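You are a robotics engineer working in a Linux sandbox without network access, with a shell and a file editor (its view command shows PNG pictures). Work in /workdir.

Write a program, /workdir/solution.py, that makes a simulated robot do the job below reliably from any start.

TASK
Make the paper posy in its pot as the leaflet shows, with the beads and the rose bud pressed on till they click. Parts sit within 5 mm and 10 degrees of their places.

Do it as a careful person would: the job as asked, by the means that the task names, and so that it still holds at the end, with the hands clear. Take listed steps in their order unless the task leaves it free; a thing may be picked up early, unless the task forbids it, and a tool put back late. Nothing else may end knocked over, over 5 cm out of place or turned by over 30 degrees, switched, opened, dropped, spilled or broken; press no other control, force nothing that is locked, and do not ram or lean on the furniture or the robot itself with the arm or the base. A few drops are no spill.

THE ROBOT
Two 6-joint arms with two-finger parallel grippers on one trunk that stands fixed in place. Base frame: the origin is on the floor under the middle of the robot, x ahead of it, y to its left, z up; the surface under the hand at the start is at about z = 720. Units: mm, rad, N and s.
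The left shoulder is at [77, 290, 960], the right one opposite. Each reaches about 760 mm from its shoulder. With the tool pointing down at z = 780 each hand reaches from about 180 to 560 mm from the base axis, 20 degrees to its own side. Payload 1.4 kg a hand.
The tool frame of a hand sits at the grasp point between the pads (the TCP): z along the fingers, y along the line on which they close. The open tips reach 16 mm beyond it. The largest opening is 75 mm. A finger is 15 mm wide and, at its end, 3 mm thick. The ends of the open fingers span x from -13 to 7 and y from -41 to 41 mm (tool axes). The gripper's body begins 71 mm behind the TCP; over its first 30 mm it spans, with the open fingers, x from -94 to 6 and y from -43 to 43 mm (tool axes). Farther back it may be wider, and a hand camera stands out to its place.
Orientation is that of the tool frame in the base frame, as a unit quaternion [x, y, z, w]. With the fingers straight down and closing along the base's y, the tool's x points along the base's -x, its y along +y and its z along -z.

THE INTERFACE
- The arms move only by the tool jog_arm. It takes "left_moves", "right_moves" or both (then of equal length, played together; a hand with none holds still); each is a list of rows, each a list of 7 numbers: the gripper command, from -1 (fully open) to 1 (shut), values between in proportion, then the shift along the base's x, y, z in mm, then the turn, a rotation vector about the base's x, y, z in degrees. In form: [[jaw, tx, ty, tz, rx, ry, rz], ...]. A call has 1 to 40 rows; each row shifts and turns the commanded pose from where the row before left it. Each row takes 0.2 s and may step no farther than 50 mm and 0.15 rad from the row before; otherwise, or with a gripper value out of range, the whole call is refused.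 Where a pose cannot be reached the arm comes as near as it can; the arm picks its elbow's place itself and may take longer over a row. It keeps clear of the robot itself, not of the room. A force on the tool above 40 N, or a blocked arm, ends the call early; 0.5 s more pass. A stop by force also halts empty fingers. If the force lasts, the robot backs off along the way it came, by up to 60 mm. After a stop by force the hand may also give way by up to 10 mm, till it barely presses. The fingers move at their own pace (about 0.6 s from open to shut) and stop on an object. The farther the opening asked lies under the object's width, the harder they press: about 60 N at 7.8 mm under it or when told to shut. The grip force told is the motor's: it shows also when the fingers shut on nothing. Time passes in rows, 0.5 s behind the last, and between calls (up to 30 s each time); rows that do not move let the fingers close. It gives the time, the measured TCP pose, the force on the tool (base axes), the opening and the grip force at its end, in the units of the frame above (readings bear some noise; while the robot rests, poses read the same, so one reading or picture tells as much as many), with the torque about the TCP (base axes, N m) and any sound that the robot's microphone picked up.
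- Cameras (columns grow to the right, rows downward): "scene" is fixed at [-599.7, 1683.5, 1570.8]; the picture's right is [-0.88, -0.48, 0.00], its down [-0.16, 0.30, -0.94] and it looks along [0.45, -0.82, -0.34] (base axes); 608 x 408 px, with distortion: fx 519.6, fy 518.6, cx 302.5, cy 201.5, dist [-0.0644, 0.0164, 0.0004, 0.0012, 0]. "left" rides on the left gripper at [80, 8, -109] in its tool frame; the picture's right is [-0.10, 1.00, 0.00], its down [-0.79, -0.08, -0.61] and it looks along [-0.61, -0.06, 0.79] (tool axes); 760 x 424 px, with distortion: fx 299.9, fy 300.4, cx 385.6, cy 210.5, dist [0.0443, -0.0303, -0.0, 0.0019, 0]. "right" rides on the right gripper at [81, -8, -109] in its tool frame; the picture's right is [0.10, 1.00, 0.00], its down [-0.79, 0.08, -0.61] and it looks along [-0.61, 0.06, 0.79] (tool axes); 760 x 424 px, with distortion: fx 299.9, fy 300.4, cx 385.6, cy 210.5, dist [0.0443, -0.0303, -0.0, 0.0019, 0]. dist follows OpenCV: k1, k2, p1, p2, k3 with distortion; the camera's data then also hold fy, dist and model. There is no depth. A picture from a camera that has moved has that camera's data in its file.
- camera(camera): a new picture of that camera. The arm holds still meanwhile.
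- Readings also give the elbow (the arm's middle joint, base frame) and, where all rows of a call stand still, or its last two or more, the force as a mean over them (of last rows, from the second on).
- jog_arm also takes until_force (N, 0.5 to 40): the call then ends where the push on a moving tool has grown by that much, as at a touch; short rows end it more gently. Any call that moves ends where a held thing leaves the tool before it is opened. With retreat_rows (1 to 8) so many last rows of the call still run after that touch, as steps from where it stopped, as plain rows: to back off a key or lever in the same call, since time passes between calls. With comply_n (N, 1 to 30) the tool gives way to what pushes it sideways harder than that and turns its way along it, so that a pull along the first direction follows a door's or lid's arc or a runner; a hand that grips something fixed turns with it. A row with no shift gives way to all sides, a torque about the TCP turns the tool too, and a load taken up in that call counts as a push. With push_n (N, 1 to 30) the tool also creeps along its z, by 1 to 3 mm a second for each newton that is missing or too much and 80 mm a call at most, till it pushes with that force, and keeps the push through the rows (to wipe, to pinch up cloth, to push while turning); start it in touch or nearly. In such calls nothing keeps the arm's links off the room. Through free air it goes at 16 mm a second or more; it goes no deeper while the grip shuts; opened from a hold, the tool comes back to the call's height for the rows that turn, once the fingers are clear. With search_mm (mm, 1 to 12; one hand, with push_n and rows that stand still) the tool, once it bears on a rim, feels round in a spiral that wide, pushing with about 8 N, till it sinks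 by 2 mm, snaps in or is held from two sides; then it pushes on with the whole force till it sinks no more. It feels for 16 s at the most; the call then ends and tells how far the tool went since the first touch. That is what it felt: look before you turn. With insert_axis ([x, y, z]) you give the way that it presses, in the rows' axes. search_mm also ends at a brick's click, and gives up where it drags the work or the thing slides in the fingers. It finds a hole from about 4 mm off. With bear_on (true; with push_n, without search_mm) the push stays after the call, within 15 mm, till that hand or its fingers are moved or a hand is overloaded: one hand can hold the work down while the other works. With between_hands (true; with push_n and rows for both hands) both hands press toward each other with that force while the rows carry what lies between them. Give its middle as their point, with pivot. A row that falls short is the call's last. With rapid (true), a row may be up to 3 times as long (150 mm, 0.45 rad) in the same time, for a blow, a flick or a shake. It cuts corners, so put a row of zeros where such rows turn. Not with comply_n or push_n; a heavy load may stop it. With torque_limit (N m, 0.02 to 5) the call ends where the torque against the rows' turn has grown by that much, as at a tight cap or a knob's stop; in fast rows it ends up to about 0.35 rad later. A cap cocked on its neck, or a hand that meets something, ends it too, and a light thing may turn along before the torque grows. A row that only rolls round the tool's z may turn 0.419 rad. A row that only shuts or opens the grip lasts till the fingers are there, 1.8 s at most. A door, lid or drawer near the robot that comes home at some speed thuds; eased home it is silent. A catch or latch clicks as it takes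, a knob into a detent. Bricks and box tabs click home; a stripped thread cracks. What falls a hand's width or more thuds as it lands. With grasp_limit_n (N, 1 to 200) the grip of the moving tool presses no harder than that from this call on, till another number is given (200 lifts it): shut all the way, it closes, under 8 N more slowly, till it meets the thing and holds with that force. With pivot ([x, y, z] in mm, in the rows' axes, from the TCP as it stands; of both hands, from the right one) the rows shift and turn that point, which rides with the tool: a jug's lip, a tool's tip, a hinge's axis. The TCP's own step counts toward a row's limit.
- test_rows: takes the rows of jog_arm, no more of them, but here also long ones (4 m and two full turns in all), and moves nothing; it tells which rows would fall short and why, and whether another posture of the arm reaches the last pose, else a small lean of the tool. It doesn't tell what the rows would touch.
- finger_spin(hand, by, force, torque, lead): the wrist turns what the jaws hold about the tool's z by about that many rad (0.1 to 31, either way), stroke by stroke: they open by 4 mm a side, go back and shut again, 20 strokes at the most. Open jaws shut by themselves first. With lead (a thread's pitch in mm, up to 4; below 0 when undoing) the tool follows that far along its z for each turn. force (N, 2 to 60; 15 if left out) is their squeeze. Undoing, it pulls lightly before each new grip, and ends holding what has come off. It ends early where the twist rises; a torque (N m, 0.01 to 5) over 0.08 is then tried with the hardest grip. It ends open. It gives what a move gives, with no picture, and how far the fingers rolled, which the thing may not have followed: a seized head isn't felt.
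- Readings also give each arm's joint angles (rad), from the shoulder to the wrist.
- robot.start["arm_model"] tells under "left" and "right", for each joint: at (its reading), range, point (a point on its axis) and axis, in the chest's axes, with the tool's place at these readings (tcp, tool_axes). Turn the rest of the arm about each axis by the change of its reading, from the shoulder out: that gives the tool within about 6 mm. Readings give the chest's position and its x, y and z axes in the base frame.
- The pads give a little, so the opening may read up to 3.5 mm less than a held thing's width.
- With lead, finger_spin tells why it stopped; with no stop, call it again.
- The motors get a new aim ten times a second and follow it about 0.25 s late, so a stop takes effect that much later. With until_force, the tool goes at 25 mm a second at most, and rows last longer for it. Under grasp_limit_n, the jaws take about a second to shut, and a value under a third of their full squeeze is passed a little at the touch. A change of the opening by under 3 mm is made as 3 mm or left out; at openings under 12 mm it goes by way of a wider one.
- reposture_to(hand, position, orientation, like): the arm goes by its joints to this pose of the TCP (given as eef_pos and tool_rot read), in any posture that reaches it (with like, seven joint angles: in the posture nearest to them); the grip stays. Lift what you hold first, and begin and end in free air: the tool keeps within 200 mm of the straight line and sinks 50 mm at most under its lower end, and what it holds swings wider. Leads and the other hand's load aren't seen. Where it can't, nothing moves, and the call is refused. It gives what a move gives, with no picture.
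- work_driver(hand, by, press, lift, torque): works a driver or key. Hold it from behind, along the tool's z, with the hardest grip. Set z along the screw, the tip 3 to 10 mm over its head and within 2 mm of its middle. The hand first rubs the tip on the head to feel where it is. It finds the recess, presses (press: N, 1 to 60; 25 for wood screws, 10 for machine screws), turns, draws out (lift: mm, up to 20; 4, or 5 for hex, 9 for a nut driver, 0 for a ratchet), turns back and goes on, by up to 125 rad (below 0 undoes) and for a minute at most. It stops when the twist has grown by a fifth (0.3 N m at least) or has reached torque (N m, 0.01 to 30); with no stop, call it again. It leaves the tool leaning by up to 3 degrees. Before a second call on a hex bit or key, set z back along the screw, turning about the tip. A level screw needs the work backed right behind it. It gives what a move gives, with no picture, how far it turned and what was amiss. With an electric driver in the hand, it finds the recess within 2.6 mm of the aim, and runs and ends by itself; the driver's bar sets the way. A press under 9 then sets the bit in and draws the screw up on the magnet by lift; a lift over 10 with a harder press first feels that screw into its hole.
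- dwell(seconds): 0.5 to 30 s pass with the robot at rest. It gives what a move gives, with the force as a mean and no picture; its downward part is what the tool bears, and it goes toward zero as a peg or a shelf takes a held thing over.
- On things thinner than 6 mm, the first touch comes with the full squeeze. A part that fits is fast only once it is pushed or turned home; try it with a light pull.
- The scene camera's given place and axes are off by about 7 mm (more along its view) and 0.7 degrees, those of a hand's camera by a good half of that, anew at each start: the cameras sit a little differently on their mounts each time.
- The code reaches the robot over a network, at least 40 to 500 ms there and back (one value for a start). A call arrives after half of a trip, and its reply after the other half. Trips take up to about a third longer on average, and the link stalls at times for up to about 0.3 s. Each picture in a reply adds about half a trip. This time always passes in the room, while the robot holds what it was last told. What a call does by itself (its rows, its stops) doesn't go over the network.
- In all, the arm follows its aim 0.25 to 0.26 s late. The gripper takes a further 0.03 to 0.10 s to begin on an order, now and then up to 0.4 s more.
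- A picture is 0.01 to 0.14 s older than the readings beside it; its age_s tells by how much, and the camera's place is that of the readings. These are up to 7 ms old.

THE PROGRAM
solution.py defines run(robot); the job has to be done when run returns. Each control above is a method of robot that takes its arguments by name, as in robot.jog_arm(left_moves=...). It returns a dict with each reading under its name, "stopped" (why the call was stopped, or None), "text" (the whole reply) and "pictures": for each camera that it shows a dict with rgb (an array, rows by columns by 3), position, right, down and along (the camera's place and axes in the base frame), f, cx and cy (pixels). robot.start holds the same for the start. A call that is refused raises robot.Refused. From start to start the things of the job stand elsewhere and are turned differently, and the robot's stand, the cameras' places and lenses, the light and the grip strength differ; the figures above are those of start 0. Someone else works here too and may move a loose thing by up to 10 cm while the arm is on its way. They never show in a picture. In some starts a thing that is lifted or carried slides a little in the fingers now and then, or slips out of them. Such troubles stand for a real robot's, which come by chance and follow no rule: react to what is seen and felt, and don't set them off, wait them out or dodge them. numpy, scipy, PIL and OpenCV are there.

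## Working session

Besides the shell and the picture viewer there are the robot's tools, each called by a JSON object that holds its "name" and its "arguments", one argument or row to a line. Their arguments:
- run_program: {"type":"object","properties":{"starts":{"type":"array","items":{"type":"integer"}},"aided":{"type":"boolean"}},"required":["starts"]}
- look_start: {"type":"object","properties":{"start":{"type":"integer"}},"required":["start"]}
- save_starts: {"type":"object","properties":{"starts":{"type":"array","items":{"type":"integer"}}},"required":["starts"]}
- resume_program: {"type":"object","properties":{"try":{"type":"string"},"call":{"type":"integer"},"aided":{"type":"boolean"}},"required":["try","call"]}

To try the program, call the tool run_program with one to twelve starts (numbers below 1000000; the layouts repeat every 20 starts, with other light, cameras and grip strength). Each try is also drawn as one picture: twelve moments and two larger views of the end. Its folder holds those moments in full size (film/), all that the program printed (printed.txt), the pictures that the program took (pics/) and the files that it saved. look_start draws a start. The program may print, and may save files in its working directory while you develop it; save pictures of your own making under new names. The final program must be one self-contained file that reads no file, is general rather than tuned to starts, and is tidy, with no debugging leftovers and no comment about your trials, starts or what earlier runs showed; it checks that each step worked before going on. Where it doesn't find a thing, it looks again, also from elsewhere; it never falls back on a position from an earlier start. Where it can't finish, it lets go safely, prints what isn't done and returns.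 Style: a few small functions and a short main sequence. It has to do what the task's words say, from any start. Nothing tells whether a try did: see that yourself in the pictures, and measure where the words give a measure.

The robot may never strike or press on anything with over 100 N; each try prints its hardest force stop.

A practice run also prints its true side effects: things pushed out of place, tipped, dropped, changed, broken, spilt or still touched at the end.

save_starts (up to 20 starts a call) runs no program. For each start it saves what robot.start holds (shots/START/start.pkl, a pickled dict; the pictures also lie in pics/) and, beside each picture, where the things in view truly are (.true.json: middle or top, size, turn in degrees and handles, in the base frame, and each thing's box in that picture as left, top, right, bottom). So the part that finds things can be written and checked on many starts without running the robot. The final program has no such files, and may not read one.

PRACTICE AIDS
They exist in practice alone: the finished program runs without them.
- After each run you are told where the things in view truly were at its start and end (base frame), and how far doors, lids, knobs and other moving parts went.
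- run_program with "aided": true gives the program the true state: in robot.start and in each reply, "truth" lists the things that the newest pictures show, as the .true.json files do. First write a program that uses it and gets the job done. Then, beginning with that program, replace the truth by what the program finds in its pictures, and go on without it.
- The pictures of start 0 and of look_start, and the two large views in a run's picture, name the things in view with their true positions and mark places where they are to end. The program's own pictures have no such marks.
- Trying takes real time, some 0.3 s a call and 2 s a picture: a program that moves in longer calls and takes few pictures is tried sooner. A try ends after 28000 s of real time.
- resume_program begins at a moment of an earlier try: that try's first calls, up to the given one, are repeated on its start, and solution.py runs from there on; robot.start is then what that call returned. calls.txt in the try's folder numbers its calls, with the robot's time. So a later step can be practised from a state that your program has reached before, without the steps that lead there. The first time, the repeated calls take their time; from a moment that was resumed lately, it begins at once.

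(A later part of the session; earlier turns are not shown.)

```bash
cd /workdir && cat dev/src/e_calibrate.py dev/src/f_space.py
```

```text
# ---------------------------------------------------------------- calibration

def find_fingers(arm, views):
    """Sets the camera's mount by the open fingers, which stand still in all views. Returns how sure it is."""
    still = dict(views[0].picture, rgb=np.median([view.raw for view in views], axis=0))
    tips = Shape(*[((boxes([FINGER[0] * [1, 1, 0, 0, 1], *FINGER[:3]]) + 37.5 * Y) * [1, side, 1], DARK) for side in (1, -1)])
    sighting = (tips, View(still, arm.given_mount), lambda x: arm.given_mount @ inverse(nudge(arm.given_mount, x)), ())
    fit = max((Fit([sighting], MOUNT_SPREAD, (12, 8, 5, 3, 2, 1.5), np.r_[guess, 0, 0, 0])
               for guess in (np.zeros(3), *np.eye(3) * 6, *np.eye(3) * -6)), key=Fit.support)
    arm.errors[2] = fit.x
    return fit.spread + np.diag([0.3, 0.3, 0.3, 0.002, 0.002, 0.002]) ** 2


def features(view):
    grey = cv2.cvtColor(view.raw, cv2.COLOR_RGB2GRAY)
    points, looks = cv2.SIFT_create(1200, contrastThreshold=0.02).detectAndCompute(grey, view.free)
    if len(points) < 20:
        return np.zeros((1, 2)), np.zeros((1, 128), np.float32), np.ones(1)
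    return (view.slopes([np.subtract(point.pt, 0.25) for point in points]), np.sqrt(looks / looks.sum(1, keepdims=True)),
            np.array([point.size for point in points]))


def matches(one, other):
    alike = one[1] @ other[1].T
    rows, best = np.arange(len(alike)), alike.argmax(1)
    mutual, first = alike.argmax(0)[best] == rows, alike[rows, best]
    alike[rows, best] = 0
    pairs = np.c_[rows, best][mutual & (1 - first < 0.55 * (1 - alike.max(1)))]
    if len(pairs) < 16:
        return pairs[:0]
    _, fits = cv2.findEssentialMat(one[0][pairs[:, 0]], other[0][pairs[:, 1]], np.eye(3), cv2.RANSAC, 0.999, 0.7 / 300)
    return pairs[fits[:, 0] > 0] if fits is not None and fits.sum() >= 14 else pairs[:0]


def landmarks(views):
    """Points seen in three views or more, and for each sighting of one: its view, its point, its slopes, its weight."""
    found = [features(view) for view in views]
    first = np.cumsum([0] + [len(f[0]) for f in found])
    links = np.concatenate([matches(found[i], found[j]) + first[[i, j]]
                            for i, j in itertools.combinations(range(len(views)), 2)])
    track = connected_components(coo_matrix((np.ones(len(links)), links.T), (first[-1],) * 2), directed=False)[1]
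    slopes, sizes = (np.concatenate([f[k] for f in found]) for k in (0, 2))
    source = np.repeat(np.arange(len(views)), np.diff(first))
    cameras = np.array([view.camera for view in views])[source]
    rays = unit(np.einsum("nij,nj->ni", cameras[:, :3, :3], np.c_[slopes, np.ones(len(slopes))]))
    points, members = [], []
    for number in np.flatnonzero(np.bincount(track) >= 3):
        seen = np.flatnonzero(track == number)
        across, eyes = np.eye(3) - rays[seen, :, None] * rays[seen, None], cameras[seen, :3, 3]
        if len(set(source[seen])) == len(seen) and np.linalg.eigvalsh(across.mean(0))[0] > 0.008:
            point = np.linalg.solve(across.sum(0), np.einsum("nij,nj->i", across, eyes))
            if 100 < ((point - eyes) * rays[seen]).sum(1).min() < 900:
                points.append(point)
                members.append(seen)
    if len(points) < 100:
        raise Trouble("the cameras see too little to calibrate the arms")
    seen = np.concatenate(members)
    which = np.repeat(np.arange(len(points)), [len(m) for m in members])
    return np.array(points), (source[seen], which, slopes[seen], 1 / (1 + (sizes[seen] / 5) ** 2))


def place_view(view, wobble=0.0):
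    arm = view.arm
    view.tool = arm.tool_at(arm.true_joints(*view.posture) + wobble)
    view.camera = view.tool @ arm.mount
    return view.camera


def camera_slopes(view, wobble):
    """How the view's camera moves with each of its arm's errors."""
    camera, errors, columns = place_view(view, wobble), view.arm.errors.reshape(-1), []
    for k in range(len(errors)):
        errors[k] += 1e-5
        columns.append(twist_between(camera, place_view(view, wobble)) / 1e-5)
        errors[k] -= 1e-5
    view.camera = camera
    return np.transpose(columns)


def normal_equations(cameras, points, sightings, scale):
    """Least squares of the sightings with the points solved out: matrix and gradient for the cameras' twists, a
    function that gives the points' step from these twists, and the errors in pixels."""
    source, which, slopes, weight = sightings
    axes, away = cameras[source, :3, :3], points[which] - cameras[source, :3, 3]
    p = np.einsum("nji,nj->ni", axes, away)
    error = 300 * (p[:, :2] / p[:, 2:] - slopes)
    miss = np.linalg.norm(error, axis=1)
    root = np.sqrt(weight / (1 + (miss / scale) ** 2))[:, None] / max(scale / 2, 0.5)
    by_point = axes.transpose(0, 2, 1)
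    by_point = (by_point[:, :2] - (p[:, :2] / p[:, 2:])[..., None] * by_point[:, 2:]) * (300 * root / p[:, 2:])[..., None]
    by_camera = np.concatenate([-by_point, np.cross(by_point, away[:, None])], 2)
    rows, count = np.arange(error.size + 1), len(error)
    a = bsr_matrix((by_camera, source, rows[:count + 1]), (2 * count, 6 * len(cameras)))
    b = bsr_matrix((by_point, which, rows[:count + 1]), (2 * count, 3 * len(points)))
    blocks = np.tile(np.eye(3) * 1e-6, (len(points), 1, 1))
    np.add.at(blocks, which, by_point.transpose(0, 2, 1) @ by_point)
    solve = bsr_matrix((np.linalg.inv(blocks), rows[:len(points)], rows[:len(points) + 1]))
    error, mixed = (error * root).ravel(), (b.T @ a).toarray()
    alone, along = solve @ (b.T @ error), solve @ mixed
    return ((a.T @ a).toarray() - mixed.T @ along, a.T @ error - mixed.T @ alone,
            lambda twists: -(alone + along @ twists).reshape(-1, 3), miss)


def calibrate(robot, views):
    """Finds the errors of both arms, by making all views agree on the landmarks that they share."""
    spreads = []
    for arm, foot in ((robot.right, 1e-3), (robot.left, 1)):
        mount = find_fingers(arm, [view for view in views if view.arm is arm])
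        spreads += [np.eye(6) * (2.5 * DEG) ** 2, np.diag(0.3 * SAG + 0.02 * DEG) ** 2, mount,
                    np.diag(foot * np.repeat([15, 0.7 * DEG], 3)) ** 2]
    for view in views:
        place_view(view)
        view.jaws = gripper(75).triangles(view.tool)
    points, sightings = landmarks(views)
    prior = np.linalg.inv(block_diag(*spreads, np.eye(6 * len(views)) * (0.05 * DEG) ** 2))
    x = np.zeros(len(prior))
    for scale in np.r_[np.geomspace(30, 0.5, 9), 0.5, 0.5]:
        slope = np.zeros((len(views), 6, len(x)))
        for k, view in enumerate(views):
            own, first = camera_slopes(view, x[48 + 6 * k:][:6]), 24 * robot.arms.index(view.arm)
            slope[k, :, first:first + 24], slope[k, :, 48 + 6 * k:54 + 6 * k] = own, own[:, :6]
        slope = slope.reshape(-1, len(x))
        matrix, gradient, follow, miss = normal_equations(np.array([v.camera for v in views]), points, sightings, scale)
        step = -np.linalg.solve(slope.T @ matrix @ slope + prior, slope.T @ gradient + prior @ x)
        x, points = x + step, points + follow(slope @ step)
        for arm, change in zip(robot.arms, step[:48].reshape(2, 4, 6)):
            arm.errors += change
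    if np.median(miss) > 0.8:
        raise Trouble("the views of the two arms don't agree")
    for k, view in enumerate(views):
        place_view(view, x[48 + 6 * k:][:6])
        view.jaws = gripper(75).triangles(view.tool)
    note("calibrated", len(points), len(miss), np.median(miss), x[48:].reshape(-1, 6).std(0) / DEG)
    return points


MOUNT_SPREAD = np.repeat([5, 0.4 * DEG], 3)




# ---------------------------------------------------------------- free space

def balls(a, b, radius):
    count = int(np.linalg.norm(np.subtract(b, a)) / (1.3 * radius)) + 2
    return np.c_[np.linspace(a, b, count), np.full(count, radius)]


LINK_BALLS = [(1, balls((0, 0, 60), (0, 0, 264), 40)), (2, balls((0, 0, 60), (245, 0, 60), 36)),
              (3, balls((0, 0, 0), (70, 0, -20), 34)), (3, balls((45, 0, -74), (70, 0, -74), 38))]


@functools.lru_cache(None)
def hand_balls(side, opening):
    """Balls (x, y, z, radius) that fill the hand, in the tool's frame."""
    rows = [balls((-81, y, -73), (-5, y, -73), 14) for y in (-41, -20, 0, 20, 41)]
    rows += [balls((-44, 0, -100), (-44, 0, -175), 35), balls((-10, 0, -123), (70, 0, -123), 13),
             balls((86, -16 * side, -120), (86, 0, -120), 22)]
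    z = FINGER[0, 4] - 1
    while z > -60:
        back, front, inner, outer = (np.interp(-z, -FINGER[:, 4], column) for column in FINGER.T[:4])
        r = (outer - inner) / 2
        rows += [balls((back + r, y, z), (front - r, y, z), r) for y in np.array([1, -1]) * (opening / 2 + inner + r)]
        z -= max(1.3 * r, 3)
    return np.concatenate(rows)


def arm_balls(arm, joints, opening, carried=np.zeros((0, 3))):
    """Centres (posture, ball, xyz) and radii of the balls that fill an arm and what it carries."""
    chain = arm.footing @ frames(arm.side, np.atleast_2d(joints))
    groups = [*LINK_BALLS, (6, hand_balls(arm.side, round(opening))), (6, np.c_[carried, np.ones(len(carried))])]
    centres = [group[:, :3] @ chain[:, k, :3, :3].transpose(0, 2, 1) + chain[:, k, None, :3, 3] for k, group in groups]
    return np.concatenate(centres, 1), np.concatenate([group[:, 3] for _, group in groups])


def block(frame, low, high):
    return inverse(frame @ pose(np.add(low, high) / 2)), np.subtract(high, low) / 2


def furniture(bench, leaflet):
    """Blocks for the two walls, the leaflets, the card rack and the robot's trunk."""
    return [block(bench, (-600, -500, -50), (400, -420, 900)), block(bench, (299, -500, -50), (400, 900, 900)),
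            block(leaflet, (0, -217, 0), (120, 217, 310)),
            block(bench @ shift(x=88) @ about(Y, 30), (0, 400, 0), (120, 900, 310)),
            block(bench, (-162, 358, 0), (96, 510, 30)), block(bench, (-162, 375, 0), (96, 510, 190)),
            block(np.eye(4), (-300, -390, 0), (140, 390, 905))]


class Space:
    """Tells how far an arm keeps from the table, the furniture, the given points of things and the other arm."""

    def __init__(self, bench, blocks, points, other=None, postures=()):
        self.level, self.blocks, self.clouds = inverse(bench)[2], blocks, [(cKDTree(points), 0)]
        if other is not None:
            centres, radii = arm_balls(other, np.array([other.joints, *postures]), other.opening, other.carried)
            around = unit(grid_of(*[(-1, 0, 1)] * 3).reshape(-1, 3))
            self.clouds.append((cKDTree((centres[:, :, None] + radii[:, None, None] * around).reshape(-1, 3)), 28))

    def gap(self, arm, joints, opening, carried=np.zeros((0, 3)), most=15.0):
        """The least distance for each posture, less what has to be kept from furniture and arm; at most most."""
        centres, radii = arm_balls(arm, joints, opening, carried)
        gaps = np.minimum((centres @ self.level[:3] + self.level[3] - radii).min(1), most)
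        for frame, half in self.blocks:
            outside = abs(carry(frame, centres)) - half
            distance = np.linalg.norm(np.maximum(outside, 0), axis=2) + np.minimum(outside.max(2), 0)
            gaps = np.minimum(gaps, (distance - radii - np.minimum(radii, 8)).min(1))
        for tree, keep in self.clouds:
            for group in (radii < 7, radii >= 7):
                rest = gaps > -5
                distance = tree.query(centres[rest][:, group], distance_upper_bound=radii[group].max() + keep + most)[0]
                gaps[rest] = np.minimum(gaps[rest], (distance - radii[group]).min(1) - keep)
        return gaps

    def rate(self, arm, tools, opening, least=0.0):
        """The gap and the joints' slack for an array of tool poses; the gap is -9 where the slack is too small."""
        joints = arm.reach(tools)
        slack = arm.slack(joints)
        gaps, usable = np.full(slack.shape, -9.0), slack > max(least, 0.04)
        if usable.any():
            distinct, back = np.unique(joints[usable].round(4), axis=0, return_inverse=True)
            gaps[usable] = np.concatenate([self.gap(arm, part, opening) for part in
                                           np.array_split(distinct, len(distinct) // 400 + 1)])[back.ravel()]
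        return gaps, slack


def sweep(arm, corners, step=22.0):
    """Postures along straight lines in joint space, about step mm apart at the hand and slower at the end."""
    path = []
    for a, b in zip(corners, corners[1:]):
        tools = arm.tool_at(np.linspace(a, b, 9))
        moves = np.array([twist_between(s, t) for s, t in zip(tools, tools[1:])])
        length = 8 * max(np.linalg.norm(moves[:, :3], axis=1).max(), 210 * np.linalg.norm(moves[:, 3:], axis=1).max(),
                         150 * abs(b - a).max() / 8)
        count = int(length / step) + 1
        shares = np.arange(1, count + 1) / count
        if count > 1 or length > step / 3:
            shares = np.r_[shares[:-1], 1 - 0.5 / count, 1 - 0.15 / count, 1]
        path += list(a + np.outer(shares, b - a))


def straight(arm, a, b, step=5.0):
    """Postures that take the tool along a straight line from pose a to pose b."""
    twist = twist_between(a, b)
    count = int(max(np.linalg.norm(twist[:3]), 200 * np.linalg.norm(twist[3:])) / step) + 1
    return arm.reach(np.array([nudge(a, twist * share) for share in np.arange(1, count + 1) / count]))


def aimed(place, yaw, pitch, lean=0):
    """A tool pose that heads yaw degrees to the left, pitch forward from straight down and leans sideways."""
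    return pose(place) @ about(Z, yaw) @ about(Y, -pitch) @ about(X, lean) @ DOWN


def home(arm):
    return arm.reach(aimed((270, -300 * arm.side, 1020), 0, 15))


def raised(arm, joints, height):
    """The posture with the tool that much higher, drawn in towards the shoulder as far as needed."""
    tool = arm.tool_at(joints)
    inward = unit((foot_of(arm.side)[:3, 3] - tool[:3, 3]) * [1, 1, 0])
    options = arm.reach(np.array([pose(Z * height + inward * d) @ tool for d in range(0, 200, 20)]))
    return next((option for option in options if arm.slack(option) > 0.05), home(arm))


def route(space, arm, goal):
    """A clear path of postures to the goal, or None."""
    start, hand = arm.joints, (arm.opening, arm.carried)
    ends = space.gap(arm, np.array([start, goal]), *hand)
    heights = sorted(itertools.product((0, 50, 120, 220), repeat=2), key=sum)
    for (first, last), middle in itertools.chain(zip(heights, itertools.repeat([])), zip(heights, itertools.repeat([home(arm)]))):
        corners = [start, *[raised(arm, start, first)][:first], *middle, *[raised(arm, goal, last)][:last], goal]
        fine = sweep(arm, corners, 9.0)
        places = arm.tool_at(fine)[:, :3, 3]
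        away = [np.linalg.norm(places - arm.tool_at(end)[:3, 3], axis=1) for end in (start, goal)]
        needed = np.minimum(14, np.minimum(*[gap - 1.5 + 0.12 * distance for gap, distance in zip(ends, away)]))
        if (space.gap(arm, fine, *hand) >= needed).all():
            return sweep(arm, corners)
    return None


# Where each hand looks from at first, for the right one: place, yaw, pitch and lean. The left one's are mirrored.
SURVEY = [((250, -300, 1000), 0, 0, 0), ((290, -300, 975), -35, 5, -12), ((400, -300, 985), -25, 22, -15),
          ((480, -270, 985), 20, 28, 10), ((410, -190, 1020), 55, 18, 0), ((330, -130, 965), -20, -8, 12),
          ((470, -80, 965), -10, 30, -10), ((470, -20, 950), 50, 32, 18), ((340, -10, 925), 85, -6, -14),
          ((290, -90, 1010), 25, 28, -22), ((260, -150, 945), 60, 12, 22)]


def survey(robot):
    views = []
    for arm in robot.arms:
        robot.follow(arm, sweep(arm, [arm.joints, home(arm)]))
    for arm in robot.arms:
        for (x, y, z), yaw, pitch, lean in SURVEY:
            tool = aimed((x, y * arm.side, z), yaw * arm.side, pitch, lean * arm.side)
            robot.follow(arm, sweep(arm, [arm.joints, arm.reach(tool)]), rest=2)
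            views.append(robot.look(arm))
        robot.follow(arm, sweep(arm, [arm.joints, home(arm)]))
    return views
```

```bash
cd /workdir && cat dev/src/g_find.py dev/src/h_plan.py
```

```text
# ---------------------------------------------------------------- finding the things

class Thing:
    """A part or fixture that rides on its parent: the bench, a hand or another part. A loose part has a colour to find
    it by, and lies as rest tells in about one of its turns."""

    def __init__(self, name, shape, colour=None, turns=(0,), rest=np.eye(4)):
        self.name, self.shape, self.colour, self.turns, self.rest = name, shape, colour, turns, rest
        self.parent = self.local = self.hinge = self.give = None
        self.height = shape.corners[:, 2].max()
        self.middle = Z * self.height / 2
        self.radius = np.linalg.norm(shape.corners - self.middle, axis=1).max()

    def attach(self, parent, place, give=(0,) * 6, hinge=None):
        """give tells by how many mm and degrees it may be off, along and about the axes of the hinge."""
        self.parent, self.local = parent, place if parent is None else inverse(parent.pose) @ place
        self.hinge = self.local if hinge is None else inverse(parent.pose) @ hinge
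        self.give = np.multiply(give, [1, 1, 1, DEG, DEG, DEG])
        return self

    @property
    def pose(self):
        return self.local if self.parent is None or self.local is None else self.parent.pose @ self.local

    @property
    def centre(self):
        return carry(self.pose, self.middle)


def level_map(views, colour, frame, xs, ys, known=()):
    """How much of a colour the views see at each point of a grid in the frame's plane, apart from known things."""
    points = carry(frame, grid_of(xs, ys, [0.0])[:, :, 0])
    total, weight = 0, 0.5
    for view in views:
        pixels, free = view.project(points), view.free.copy()
        for corners in known:
            outline = view.project(corners[view.depth(corners) > 30])
            if len(outline) > 2:
                hull = np.int32(cv2.convexHull(np.float32(outline)))
                cv2.polylines(cv2.fillConvexPoly(free, hull, 0), [hull], True, 0, 4)
        stain = view.rgb.min(2) + 5 if colour == PALE else view.maps[..., colour]
        value, free = np.moveaxis(view.sample(np.dstack([stain, free]), pixels), -1, 0)
        seen = free * view.holds(pixels) * (view.depth(points) > 60) * 300 / np.linalg.norm(points - view.eye, axis=2)
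        if colour == PALE and seen.any():
            value = np.clip(np.log(value / np.median(value[seen > 0])), -0.3, 0.9)
        total, weight = total + value * seen, weight + seen
    return total / weight


def peaks(scores, apart, count):
    tops = np.argwhere((scores == cv2.dilate(scores, np.ones((apart, apart)))) & (scores > 0.05))
    return tops[np.argsort(-scores[tuple(tops.T)])][:count]


def best_views(views, point, count, screens_for=lambda view: ()):
    """The nearest views that show the point."""
    around = point + np.r_[np.eye(3), -np.eye(2, 3)] * 8
    near = sorted(views, key=lambda view: np.linalg.norm(view.eye - point))
    shown = (view for view in near if view.depth(point) > 50 and view.holds(view.project(point), 12)
             and hidden(view, around, screens_for(view)).mean() < 0.5)
    return list(itertools.islice(shown, count))


LEAF_PLACES = [shift(0, y, 6) for y in (-134, -200, -266)]
STEM_PLACES = [shift(0, y, 6) for y in (175, 225, 275, 125)]
RACKED = [(LEAF, t) for t in LEAF_PLACES] + list(zip([SHORT_STEM] * 3 + [LONG_STEM], STEM_PLACES))


def find_bench(views):
    """The pose of the bench, by the row of leaves and stems and by their racks."""
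    xs, ys = np.arange(330, 700, 3.0), np.arange(-650, 480, 3.0)
    green = cv2.GaussianBlur(level_map(views, GREEN, shift(z=TABLE + 62), xs, ys), (0, 0), 1)
    guesses = grid_of(np.arange(400, 630, 3.0), np.arange(-300, 100, 3.0), np.arange(-10, 10.1, 1) * DEG).reshape(-1, 3)
    scores = 0
    for _, t in RACKED:
        x, y = guesses[:, 0] - t[1, 3] * np.sin(guesses[:, 2]), guesses[:, 1] + t[1, 3] * np.cos(guesses[:, 2])
        scores = scores + np.sqrt(green[np.int32((x - xs[0]) / 3 + 0.5), np.int32((y - ys[0]) / 3 + 0.5)])
    x, y, yaw = guesses[scores.argmax()]
    rough = shift(x, y, TABLE) @ turn(Z * yaw)
    sightings = [(shape, view, lambda x, t=t: nudge(rough, x) @ t, ()) for shape, t in RACKED
                 for view in best_views(views, carry(rough @ t, 60 * Z), 4)]
    sigma = np.repeat([15, 1.5 * DEG], 3)
    fit = max((Fit(sightings, sigma, (9, 5, 3), [0, 0, z, 0, 0, 0]) for z in (-14, 0, 14)), key=Fit.support)
    sightings += [(RACKS, view, lambda x: nudge(rough, x), ()) for view in views]
    fit = Fit(sightings, sigma, (3, 2, 1.5), fit.x)
    note("bench", nudge(rough, fit.x)[:3, 3], fit.x[3:] / DEG, fit.support())
    if fit.support() < 0.2:
        raise Trouble("the racks weren't found")
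    return nudge(rough, fit.x)


def find_leaflet(bench, views, landmarks):
    """The pose of the leaflet's foot (x into the sheet, z up along it), by its print and its white edge."""
    x, y, z = carry(inverse(bench), landmarks).T
    terms, ahead = np.c_[np.ones(len(y)), y, z], (x > 60) & (x < 290) & (abs(y) < 300) & (z > 10)
    weight = ahead * 1.0
    for _ in range(20):
        plane = np.linalg.lstsq(terms * weight[:, None], x * weight, rcond=None)[0]
        weight = ahead / np.hypot(1, (terms @ plane - x) / 2)
    sheet = bench @ shift(plane[0]) @ turn(-Z * np.arctan(plane[1])) @ turn(Y * np.arctan(plane[2]))
    ys = np.arange(-400, 400, 3.0)
    white = level_map(views, PALE, sheet @ about(Y, -90), np.arange(6, 40, 3.0), ys).mean(0)
    return sheet @ shift(y=ys[70 + np.convolve(white, np.ones(141), "valid").argmax()])


class Scene:
    """The bench and all things on it."""

    def __init__(self, robot, views, landmarks):
        self.robot, self.bench = robot, find_bench(views)
        self.leaflet = find_leaflet(self.bench, views, landmarks)
        self.racks = Thing("racks", RACKS).attach(None, self.bench)
        racked = [Thing("leaf" if shape is LEAF else "stem", shape).attach(self.racks, self.bench @ t, RACKED_GIVE)
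                  for shape, t in RACKED]
        self.leaves, self.stems, self.long_stem = racked[:3], racked[3:6], racked[6]
        self.pot = Thing("pot", POT, colour=GREEN, turns=range(0, 120, 15))
        self.flowers = [Thing("star flower", FLOWER, colour=PALE, turns=(0, 20, 40)) for _ in range(3)]
        self.beads = [Thing("bead", BEAD, colour=YELLOW) for _ in range(3)]
        self.calyx = Thing("calyx", CALYX, colour=GREEN, turns=(0, 24, 48))
        self.cups = [Thing("large cup", LARGE_CUP, colour=RED, turns=(0, 36)),
                     Thing("middle cup", MIDDLE_CUP, colour=RED, turns=(0, 36)),
                     Thing("small cup", SMALL_CUP, colour=RED, turns=(0, 45))]
        self.bud = Thing("bud", BUD, colour=RED, turns=(0, 45, 90, 135), rest=shift(-13.6, 0, 8.3) @ about(Y, 90))
        self.loose = [self.pot, *self.cups, self.bud, self.calyx, *self.flowers, *self.beads]
        self.things = [self.racks, *racked, *self.loose]

    def placed(self, without=()):
        return [thing for thing in self.things if thing.pose is not None and thing not in without]

    def space(self, without=(), other=None, postures=()):
        things = [thing for thing in self.placed(without) if not isinstance(thing.parent, Arm)]
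        points = np.concatenate([carry(thing.pose, thing.shape.skin) for thing in things])
        return Space(self.bench, furniture(self.bench, self.leaflet), points, other, postures)

    def lay(self, thing, place):
        thing.attach(self.racks, place, LYING_GIVE, pose(carry(place, thing.middle), self.bench[:3, :3]))

    def screens(self, view, point, radius, without=()):
        """The triangles of the things that may stand between a view and a ball round the point."""
        line, found = point - view.eye, [LEAFLET.triangles(self.leaflet)]
        for thing in self.placed(without):
            nearest = view.eye + line * np.clip((thing.centre - view.eye) @ line / (line @ line), 0, 1)
            if np.linalg.norm(thing.centre - nearest) < thing.radius + radius:
                found.append(thing.shape.triangles(thing.pose))
        return found

    def fit_lying(self, thing, views, spot):
        """The pose and support of the thing if it lies about this spot (x, y) of the bench."""
        def place(x):
            return self.bench @ shift(*(spot + x[:2]), x[2]) @ turn(Z * x[3]) @ thing.rest

        def screens(view):
            return self.screens(view, centre, thing.radius, [thing])

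        centre = carry(place(np.zeros(4)), thing.middle)
        sightings = [(thing.shape, view, place, screens(view)) for view in best_views(views, centre, 6, screens)]
        if not sightings:
            return None, 0.0
        sigma = [8, 8, 0.5, 3]
        fit = max((Fit(sightings[:3], sigma, (7, 4, 2), [0, 0, 0, angle * DEG]) for angle in thing.turns), key=Fit.support)
        fit = Fit(sightings, sigma, (3, 1.5), fit.x)
        return place(fit.x), fit.support()

    def spots(self, thing, views, count):
        """Where on the bench the views show the thing's colour, apart from the things that are known."""
        xs, ys = np.arange(-240, 290, 3.0), np.arange(-410, 355, 3.0)
        height = 62 if thing is self.pot else carry(thing.rest, thing.middle)[2]
        known = [carry(other.pose, other.shape.corners) for other in self.placed([thing, self.racks])]
        known += [*carry(self.bench, RACKS.corners).reshape(2, -1, 3), carry(self.leaflet, LEAFLET_FACE)]
        scores = level_map(views, thing.colour, self.bench @ shift(z=height), xs, ys, known)
        scores = cv2.GaussianBlur(scores, (0, 0), thing.radius / 9)
        if thing.colour == PALE:
            ring = cv2.circle(np.zeros((25, 25), np.uint8), (12, 12), 11, 1)
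            scores = scores - (cv2.dilate(scores, ring) + cv2.filter2D(scores, -1, ring / ring.sum())) / 2
        places = grid_of(xs, ys)
        return places[tuple(peaks(scores, 9, count).T)]

    def find(self, thing, views):
        """Looks for a loose thing anywhere on the table, and tells whether it was found."""
        place, support = None, 0.0
        for spot in self.spots(thing, views, 7):
            place, support = max((place, support), self.fit_lying(thing, views, spot), key=lambda fit: fit[1])
            if support > 1.5 * SURE and thing.colour != RED:
                break
        note(thing.name, None if place is None else np.round(place[:2, 3]), support)
        thing.local = None
        if support > SURE:
            self.lay(thing, place)
        return support > SURE

    def refine(self, things, views, spans=(5, 3, 2, 1.5), loosen=1.0):
        """Fits the things to the views, as far as they give. Returns each one's support."""
        gives = np.concatenate([thing.give * loosen for thing in things] + [[0.4] * 3] * len(views))
        free = gives > 0

        def spread(x):
            full = np.zeros(len(gives))
            full[free] = x
            return full

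        def local(thing, x):
            return thing.hinge @ displace(spread(x)[6 * things.index(thing):][:6]) @ inverse(thing.hinge) @ thing.local

        parents = {thing: thing.parent.pose for thing in things}

        def place(thing, x):
            return (place(thing.parent, x) if thing.parent in things else parents[thing]) @ local(thing, x)

        sightings = [(thing.shape, view, lambda x, t=thing, k=k: pose(spread(x)[6 * len(things) + 3 * k:][:3]) @ place(t, x),
                      self.screens(view, thing.centre, thing.radius, [thing]))
                     for thing in things for k, view in enumerate(views)]
        fit = Fit(sightings, gives[free], spans)
        for thing in things:
            thing.local = local(thing, fit.x)
        return [fit.support(slice(k * len(views), (k + 1) * len(views))) for k in range(len(things))]


TABLE, SURE = 720, 0.3
RACKED_GIVE, LYING_GIVE = (1.2, 1.2, 0.5, 1, 1, 1), (2.5, 2.5, 0.5, 0, 0, 6)
LEAFLET = Shape((boxes([(0, 3, -210, 210, 0), (0, 3, -210, 210, 300)]), PALE))
LEAFLET_FACE = grid_of([-4], np.linspace(-223, 223, 12), np.linspace(0, 310, 9)).reshape(-1, 3)


# ---------------------------------------------------------------- planning

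class Grip:
    """The ways to take a part: with its point contact between the fingers and depth mm from their tips, at any of
    the turns and tilts. The part is width mm wide there and is squeezed with force N."""

    def __init__(self, contact, width, force, depth, turns, tilts, frame=np.eye(4), floor=99.0, flips=(0,)):
        self.width, self.force, options = width, force, []
        for spin, flip, tilt in itertools.product(turns, flips, tilts):
            reach = min(depth, (floor - 1 - 6 * np.sin(abs(tilt) * DEG)) / np.cos(tilt * DEG))
            tool = frame @ about(Z, spin) @ pose(contact) @ about(Z, flip) @ about(Y, -tilt) @ DOWN @ shift(z=reach - 15)
            options.append((tool, abs(tilt), reach))
        self.tools, self.tilts, self.depths = map(np.array, zip(*options))


ANY_TURN, TILTS = range(0, 360, 15), (-25, -12, 0, 10, 20, 28, 35)
STEEP_TILTS = (*TILTS, 45, 55, -38, -50)
GRIPS = {
    POT: Grip((0, 0, 81), 11.6, 60, 4, ANY_TURN, (0, 15, 30, 42)),
    LEAF: Grip((0, 0, 72), 2, 25, 9, (90, 270), (*STEEP_TILTS, 65, -65)),
    SHORT_STEM: Grip((0, 0, 85), 3.6, 40, 9, ANY_TURN, STEEP_TILTS, floor=10),
    LONG_STEM: Grip((0, 0, 118), 3.6, 40, 11, ANY_TURN, STEEP_TILTS, floor=16),
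    FLOWER: Grip((0, 0, 16.5), 47.4, 5, 8, range(30, 390, 60), TILTS, floor=16),
    CALYX: Grip((8.2, 0, 9), 50.2, 5, 6, range(0, 360, 72), TILTS, floor=9, flips=(0, 180)),
    LARGE_CUP: Grip((0, 0, 20), 56, 5, 5, ANY_TURN, TILTS),
    MIDDLE_CUP: Grip((0, 0, 19), 42, 5, 5, ANY_TURN, TILTS),
    SMALL_CUP: Grip((0, 0, 18), 28.6, 5, 5, ANY_TURN, TILTS),
    BEAD: Grip((0, 0, 6), 15.2, 45, 4, ANY_TURN, TILTS[:-1], floor=6),
    BUD: Grip((5, 0, 8.3), 16.6, 20, 5, (0,), (-25, -12, 0, 10, 20, 28, 35), inverse(shift(-13.6, 0, 8.3) @ about(Y, 90)), 8.3,
              (0, 180))}


class Plan:
    """An arm, the tool's pose in the part's frame, the opening to come with and the part's pose at its goal."""

    def __init__(self, arm, hold, opening, goal, merit):
        self.arm, self.hold, self.opening, self.goal, self.merit = arm, hold, opening, goal, merit


def ease(space, arm, tools, opening, way, lengths):
    """How freely the hand gets to each of these poses, coming down the given way; below 0 where it can't."""
    gaps, slack = space.rate(arm, tools, opening)
    score = np.where(gaps > 0.2, np.minimum(gaps + 4.5, 8), -9)
    for length in lengths:
        live = score > 0
        moved = tools[live]
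        moved[:, :3, 3] += length * np.broadcast_to(way, (*tools.shape[:-2], 3))[live]
        gaps, spare = space.rate(arm, moved, opening)
        score[live], slack[live] = np.minimum(score[live], np.where(gaps > 0.5, gaps + 1, -9)), np.minimum(slack[live], spare)
    return np.where(score > 0, score + 12 * np.minimum(slack, 0.3), -9)


def plan_pick(scene, thing, arm):
    """For each of the part's grips: how freely it is taken, and the best opening."""
    grip, space = GRIPS[thing.shape], scene.space()
    openings = np.minimum(grip.width + np.array([18, 9]), 75)
    scores = np.array([ease(space, arm, thing.pose @ grip.tools, opening, scene.bench[:3, 2], (10, 25, LIFT))
                       for opening in openings]) - [[0], [2]]
    return scores.max(0), openings[scores.argmax(0)]


def plan_move(scene, thing, goals, lengths=(8, 20, 45), arms=None):
    """The best way to take a thing and to let it go at one of the goals, which it nears along its own z; or None."""
    grip, space, best = GRIPS[thing.shape], scene.space([thing]), None
    for arm in arms or scene.robot.arms:
        picks, openings = plan_pick(scene, thing, arm)
        usable = np.flatnonzero(picks > 0)
        if not len(usable):
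            continue
        way = scene.bench[:3, 2] if lengths is SET_DOWN else goals[:, :3, 2]
        puts = ease(space, arm, goals @ grip.tools[usable, None], min(grip.width + 6, 75), way, lengths)
        merit = np.minimum(picks[usable, None], puts) + 0.2 * (picks[usable, None] + puts) - 0.035 * grip.tilts[usable, None]
        k, g = np.unravel_index(np.where(puts > 0, merit, -99).argmax(), merit.shape)
        if puts[k, g] > 0 and (best is None or merit[k, g] > best.merit):
            best = Plan(arm, grip.tools[usable[k]], openings[usable[k]], goals[g], merit[k, g])
    return best


@functools.lru_cache(None)
def attitudes():
    return np.array([aimed((0, 0, 0), *angles) for angles in
                     itertools.product(range(-165, 181, 15), range(-24, 73, 12), (-50, -25, 0, 25, 50))])


def viewpoints(arm, point, distances):
    """Tool poses from which the hand's camera shows the point clear of the fingers, and the camera's places."""
    rays = unit(np.array([(x, y, 1) for x, y in ((0, -0.36), (-0.5, -0.36), (0.5, -0.36))])) @ arm.mount[:3, :3].T
    offsets = np.array([arm.mount[:3, 3] + distance * ray for distance in distances for ray in rays])
    tools = np.repeat(attitudes()[:, None], len(offsets), 1)
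    tools[..., :3, 3] = point - np.einsum("aij,oj->aoi", attitudes()[:, :3, :3], offsets)
    tools = tools.reshape(-1, 4, 4)
    tools = tools[arm.slack(arm.reach(tools)) > 0.1]
    return tools, (tools @ arm.mount)[:, :3, 3]


def plan_view(scene, arm, marks, cost, without=(), postures=(), distances=(150, 190, 240, 300)):
    """Postures, the best first, from which the arm sees the marks; cost rates the directions from there to the eye."""
    other, point = scene.robot.other(arm), np.mean(marks, 0)
    tools, eyes = viewpoints(arm, point, distances)
    joints = arm.reach(tools)
    costs = cost(unit(eyes - point)) + np.linalg.norm(eyes - point, axis=1) / 100 + 0.25 * abs(joints - arm.joints).max(1)
    order = np.argsort(costs)[:900]
    order = order[scene.space((), other, postures).gap(arm, joints[order], arm.opening) > 13]
    blinds = [gripper(round(other.opening)).triangles(other.tool), LEAFLET.triangles(scene.leaflet)]
    blinds = np.concatenate(blinds + [thing.shape.triangles(thing.pose) for thing in scene.placed(without)
                                      if np.linalg.norm(thing.centre - point) < thing.radius + 150])
    for mark in marks if len(order) else ():
        costs[order] += 6 / len(marks) * (cast(blinds, mark, unit(eyes[order] - mark))[0] < distances[0])
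    return joints[order[np.argsort(costs[order])]]


LIFT, SET_DOWN = 42, (10, 25, 42)
```

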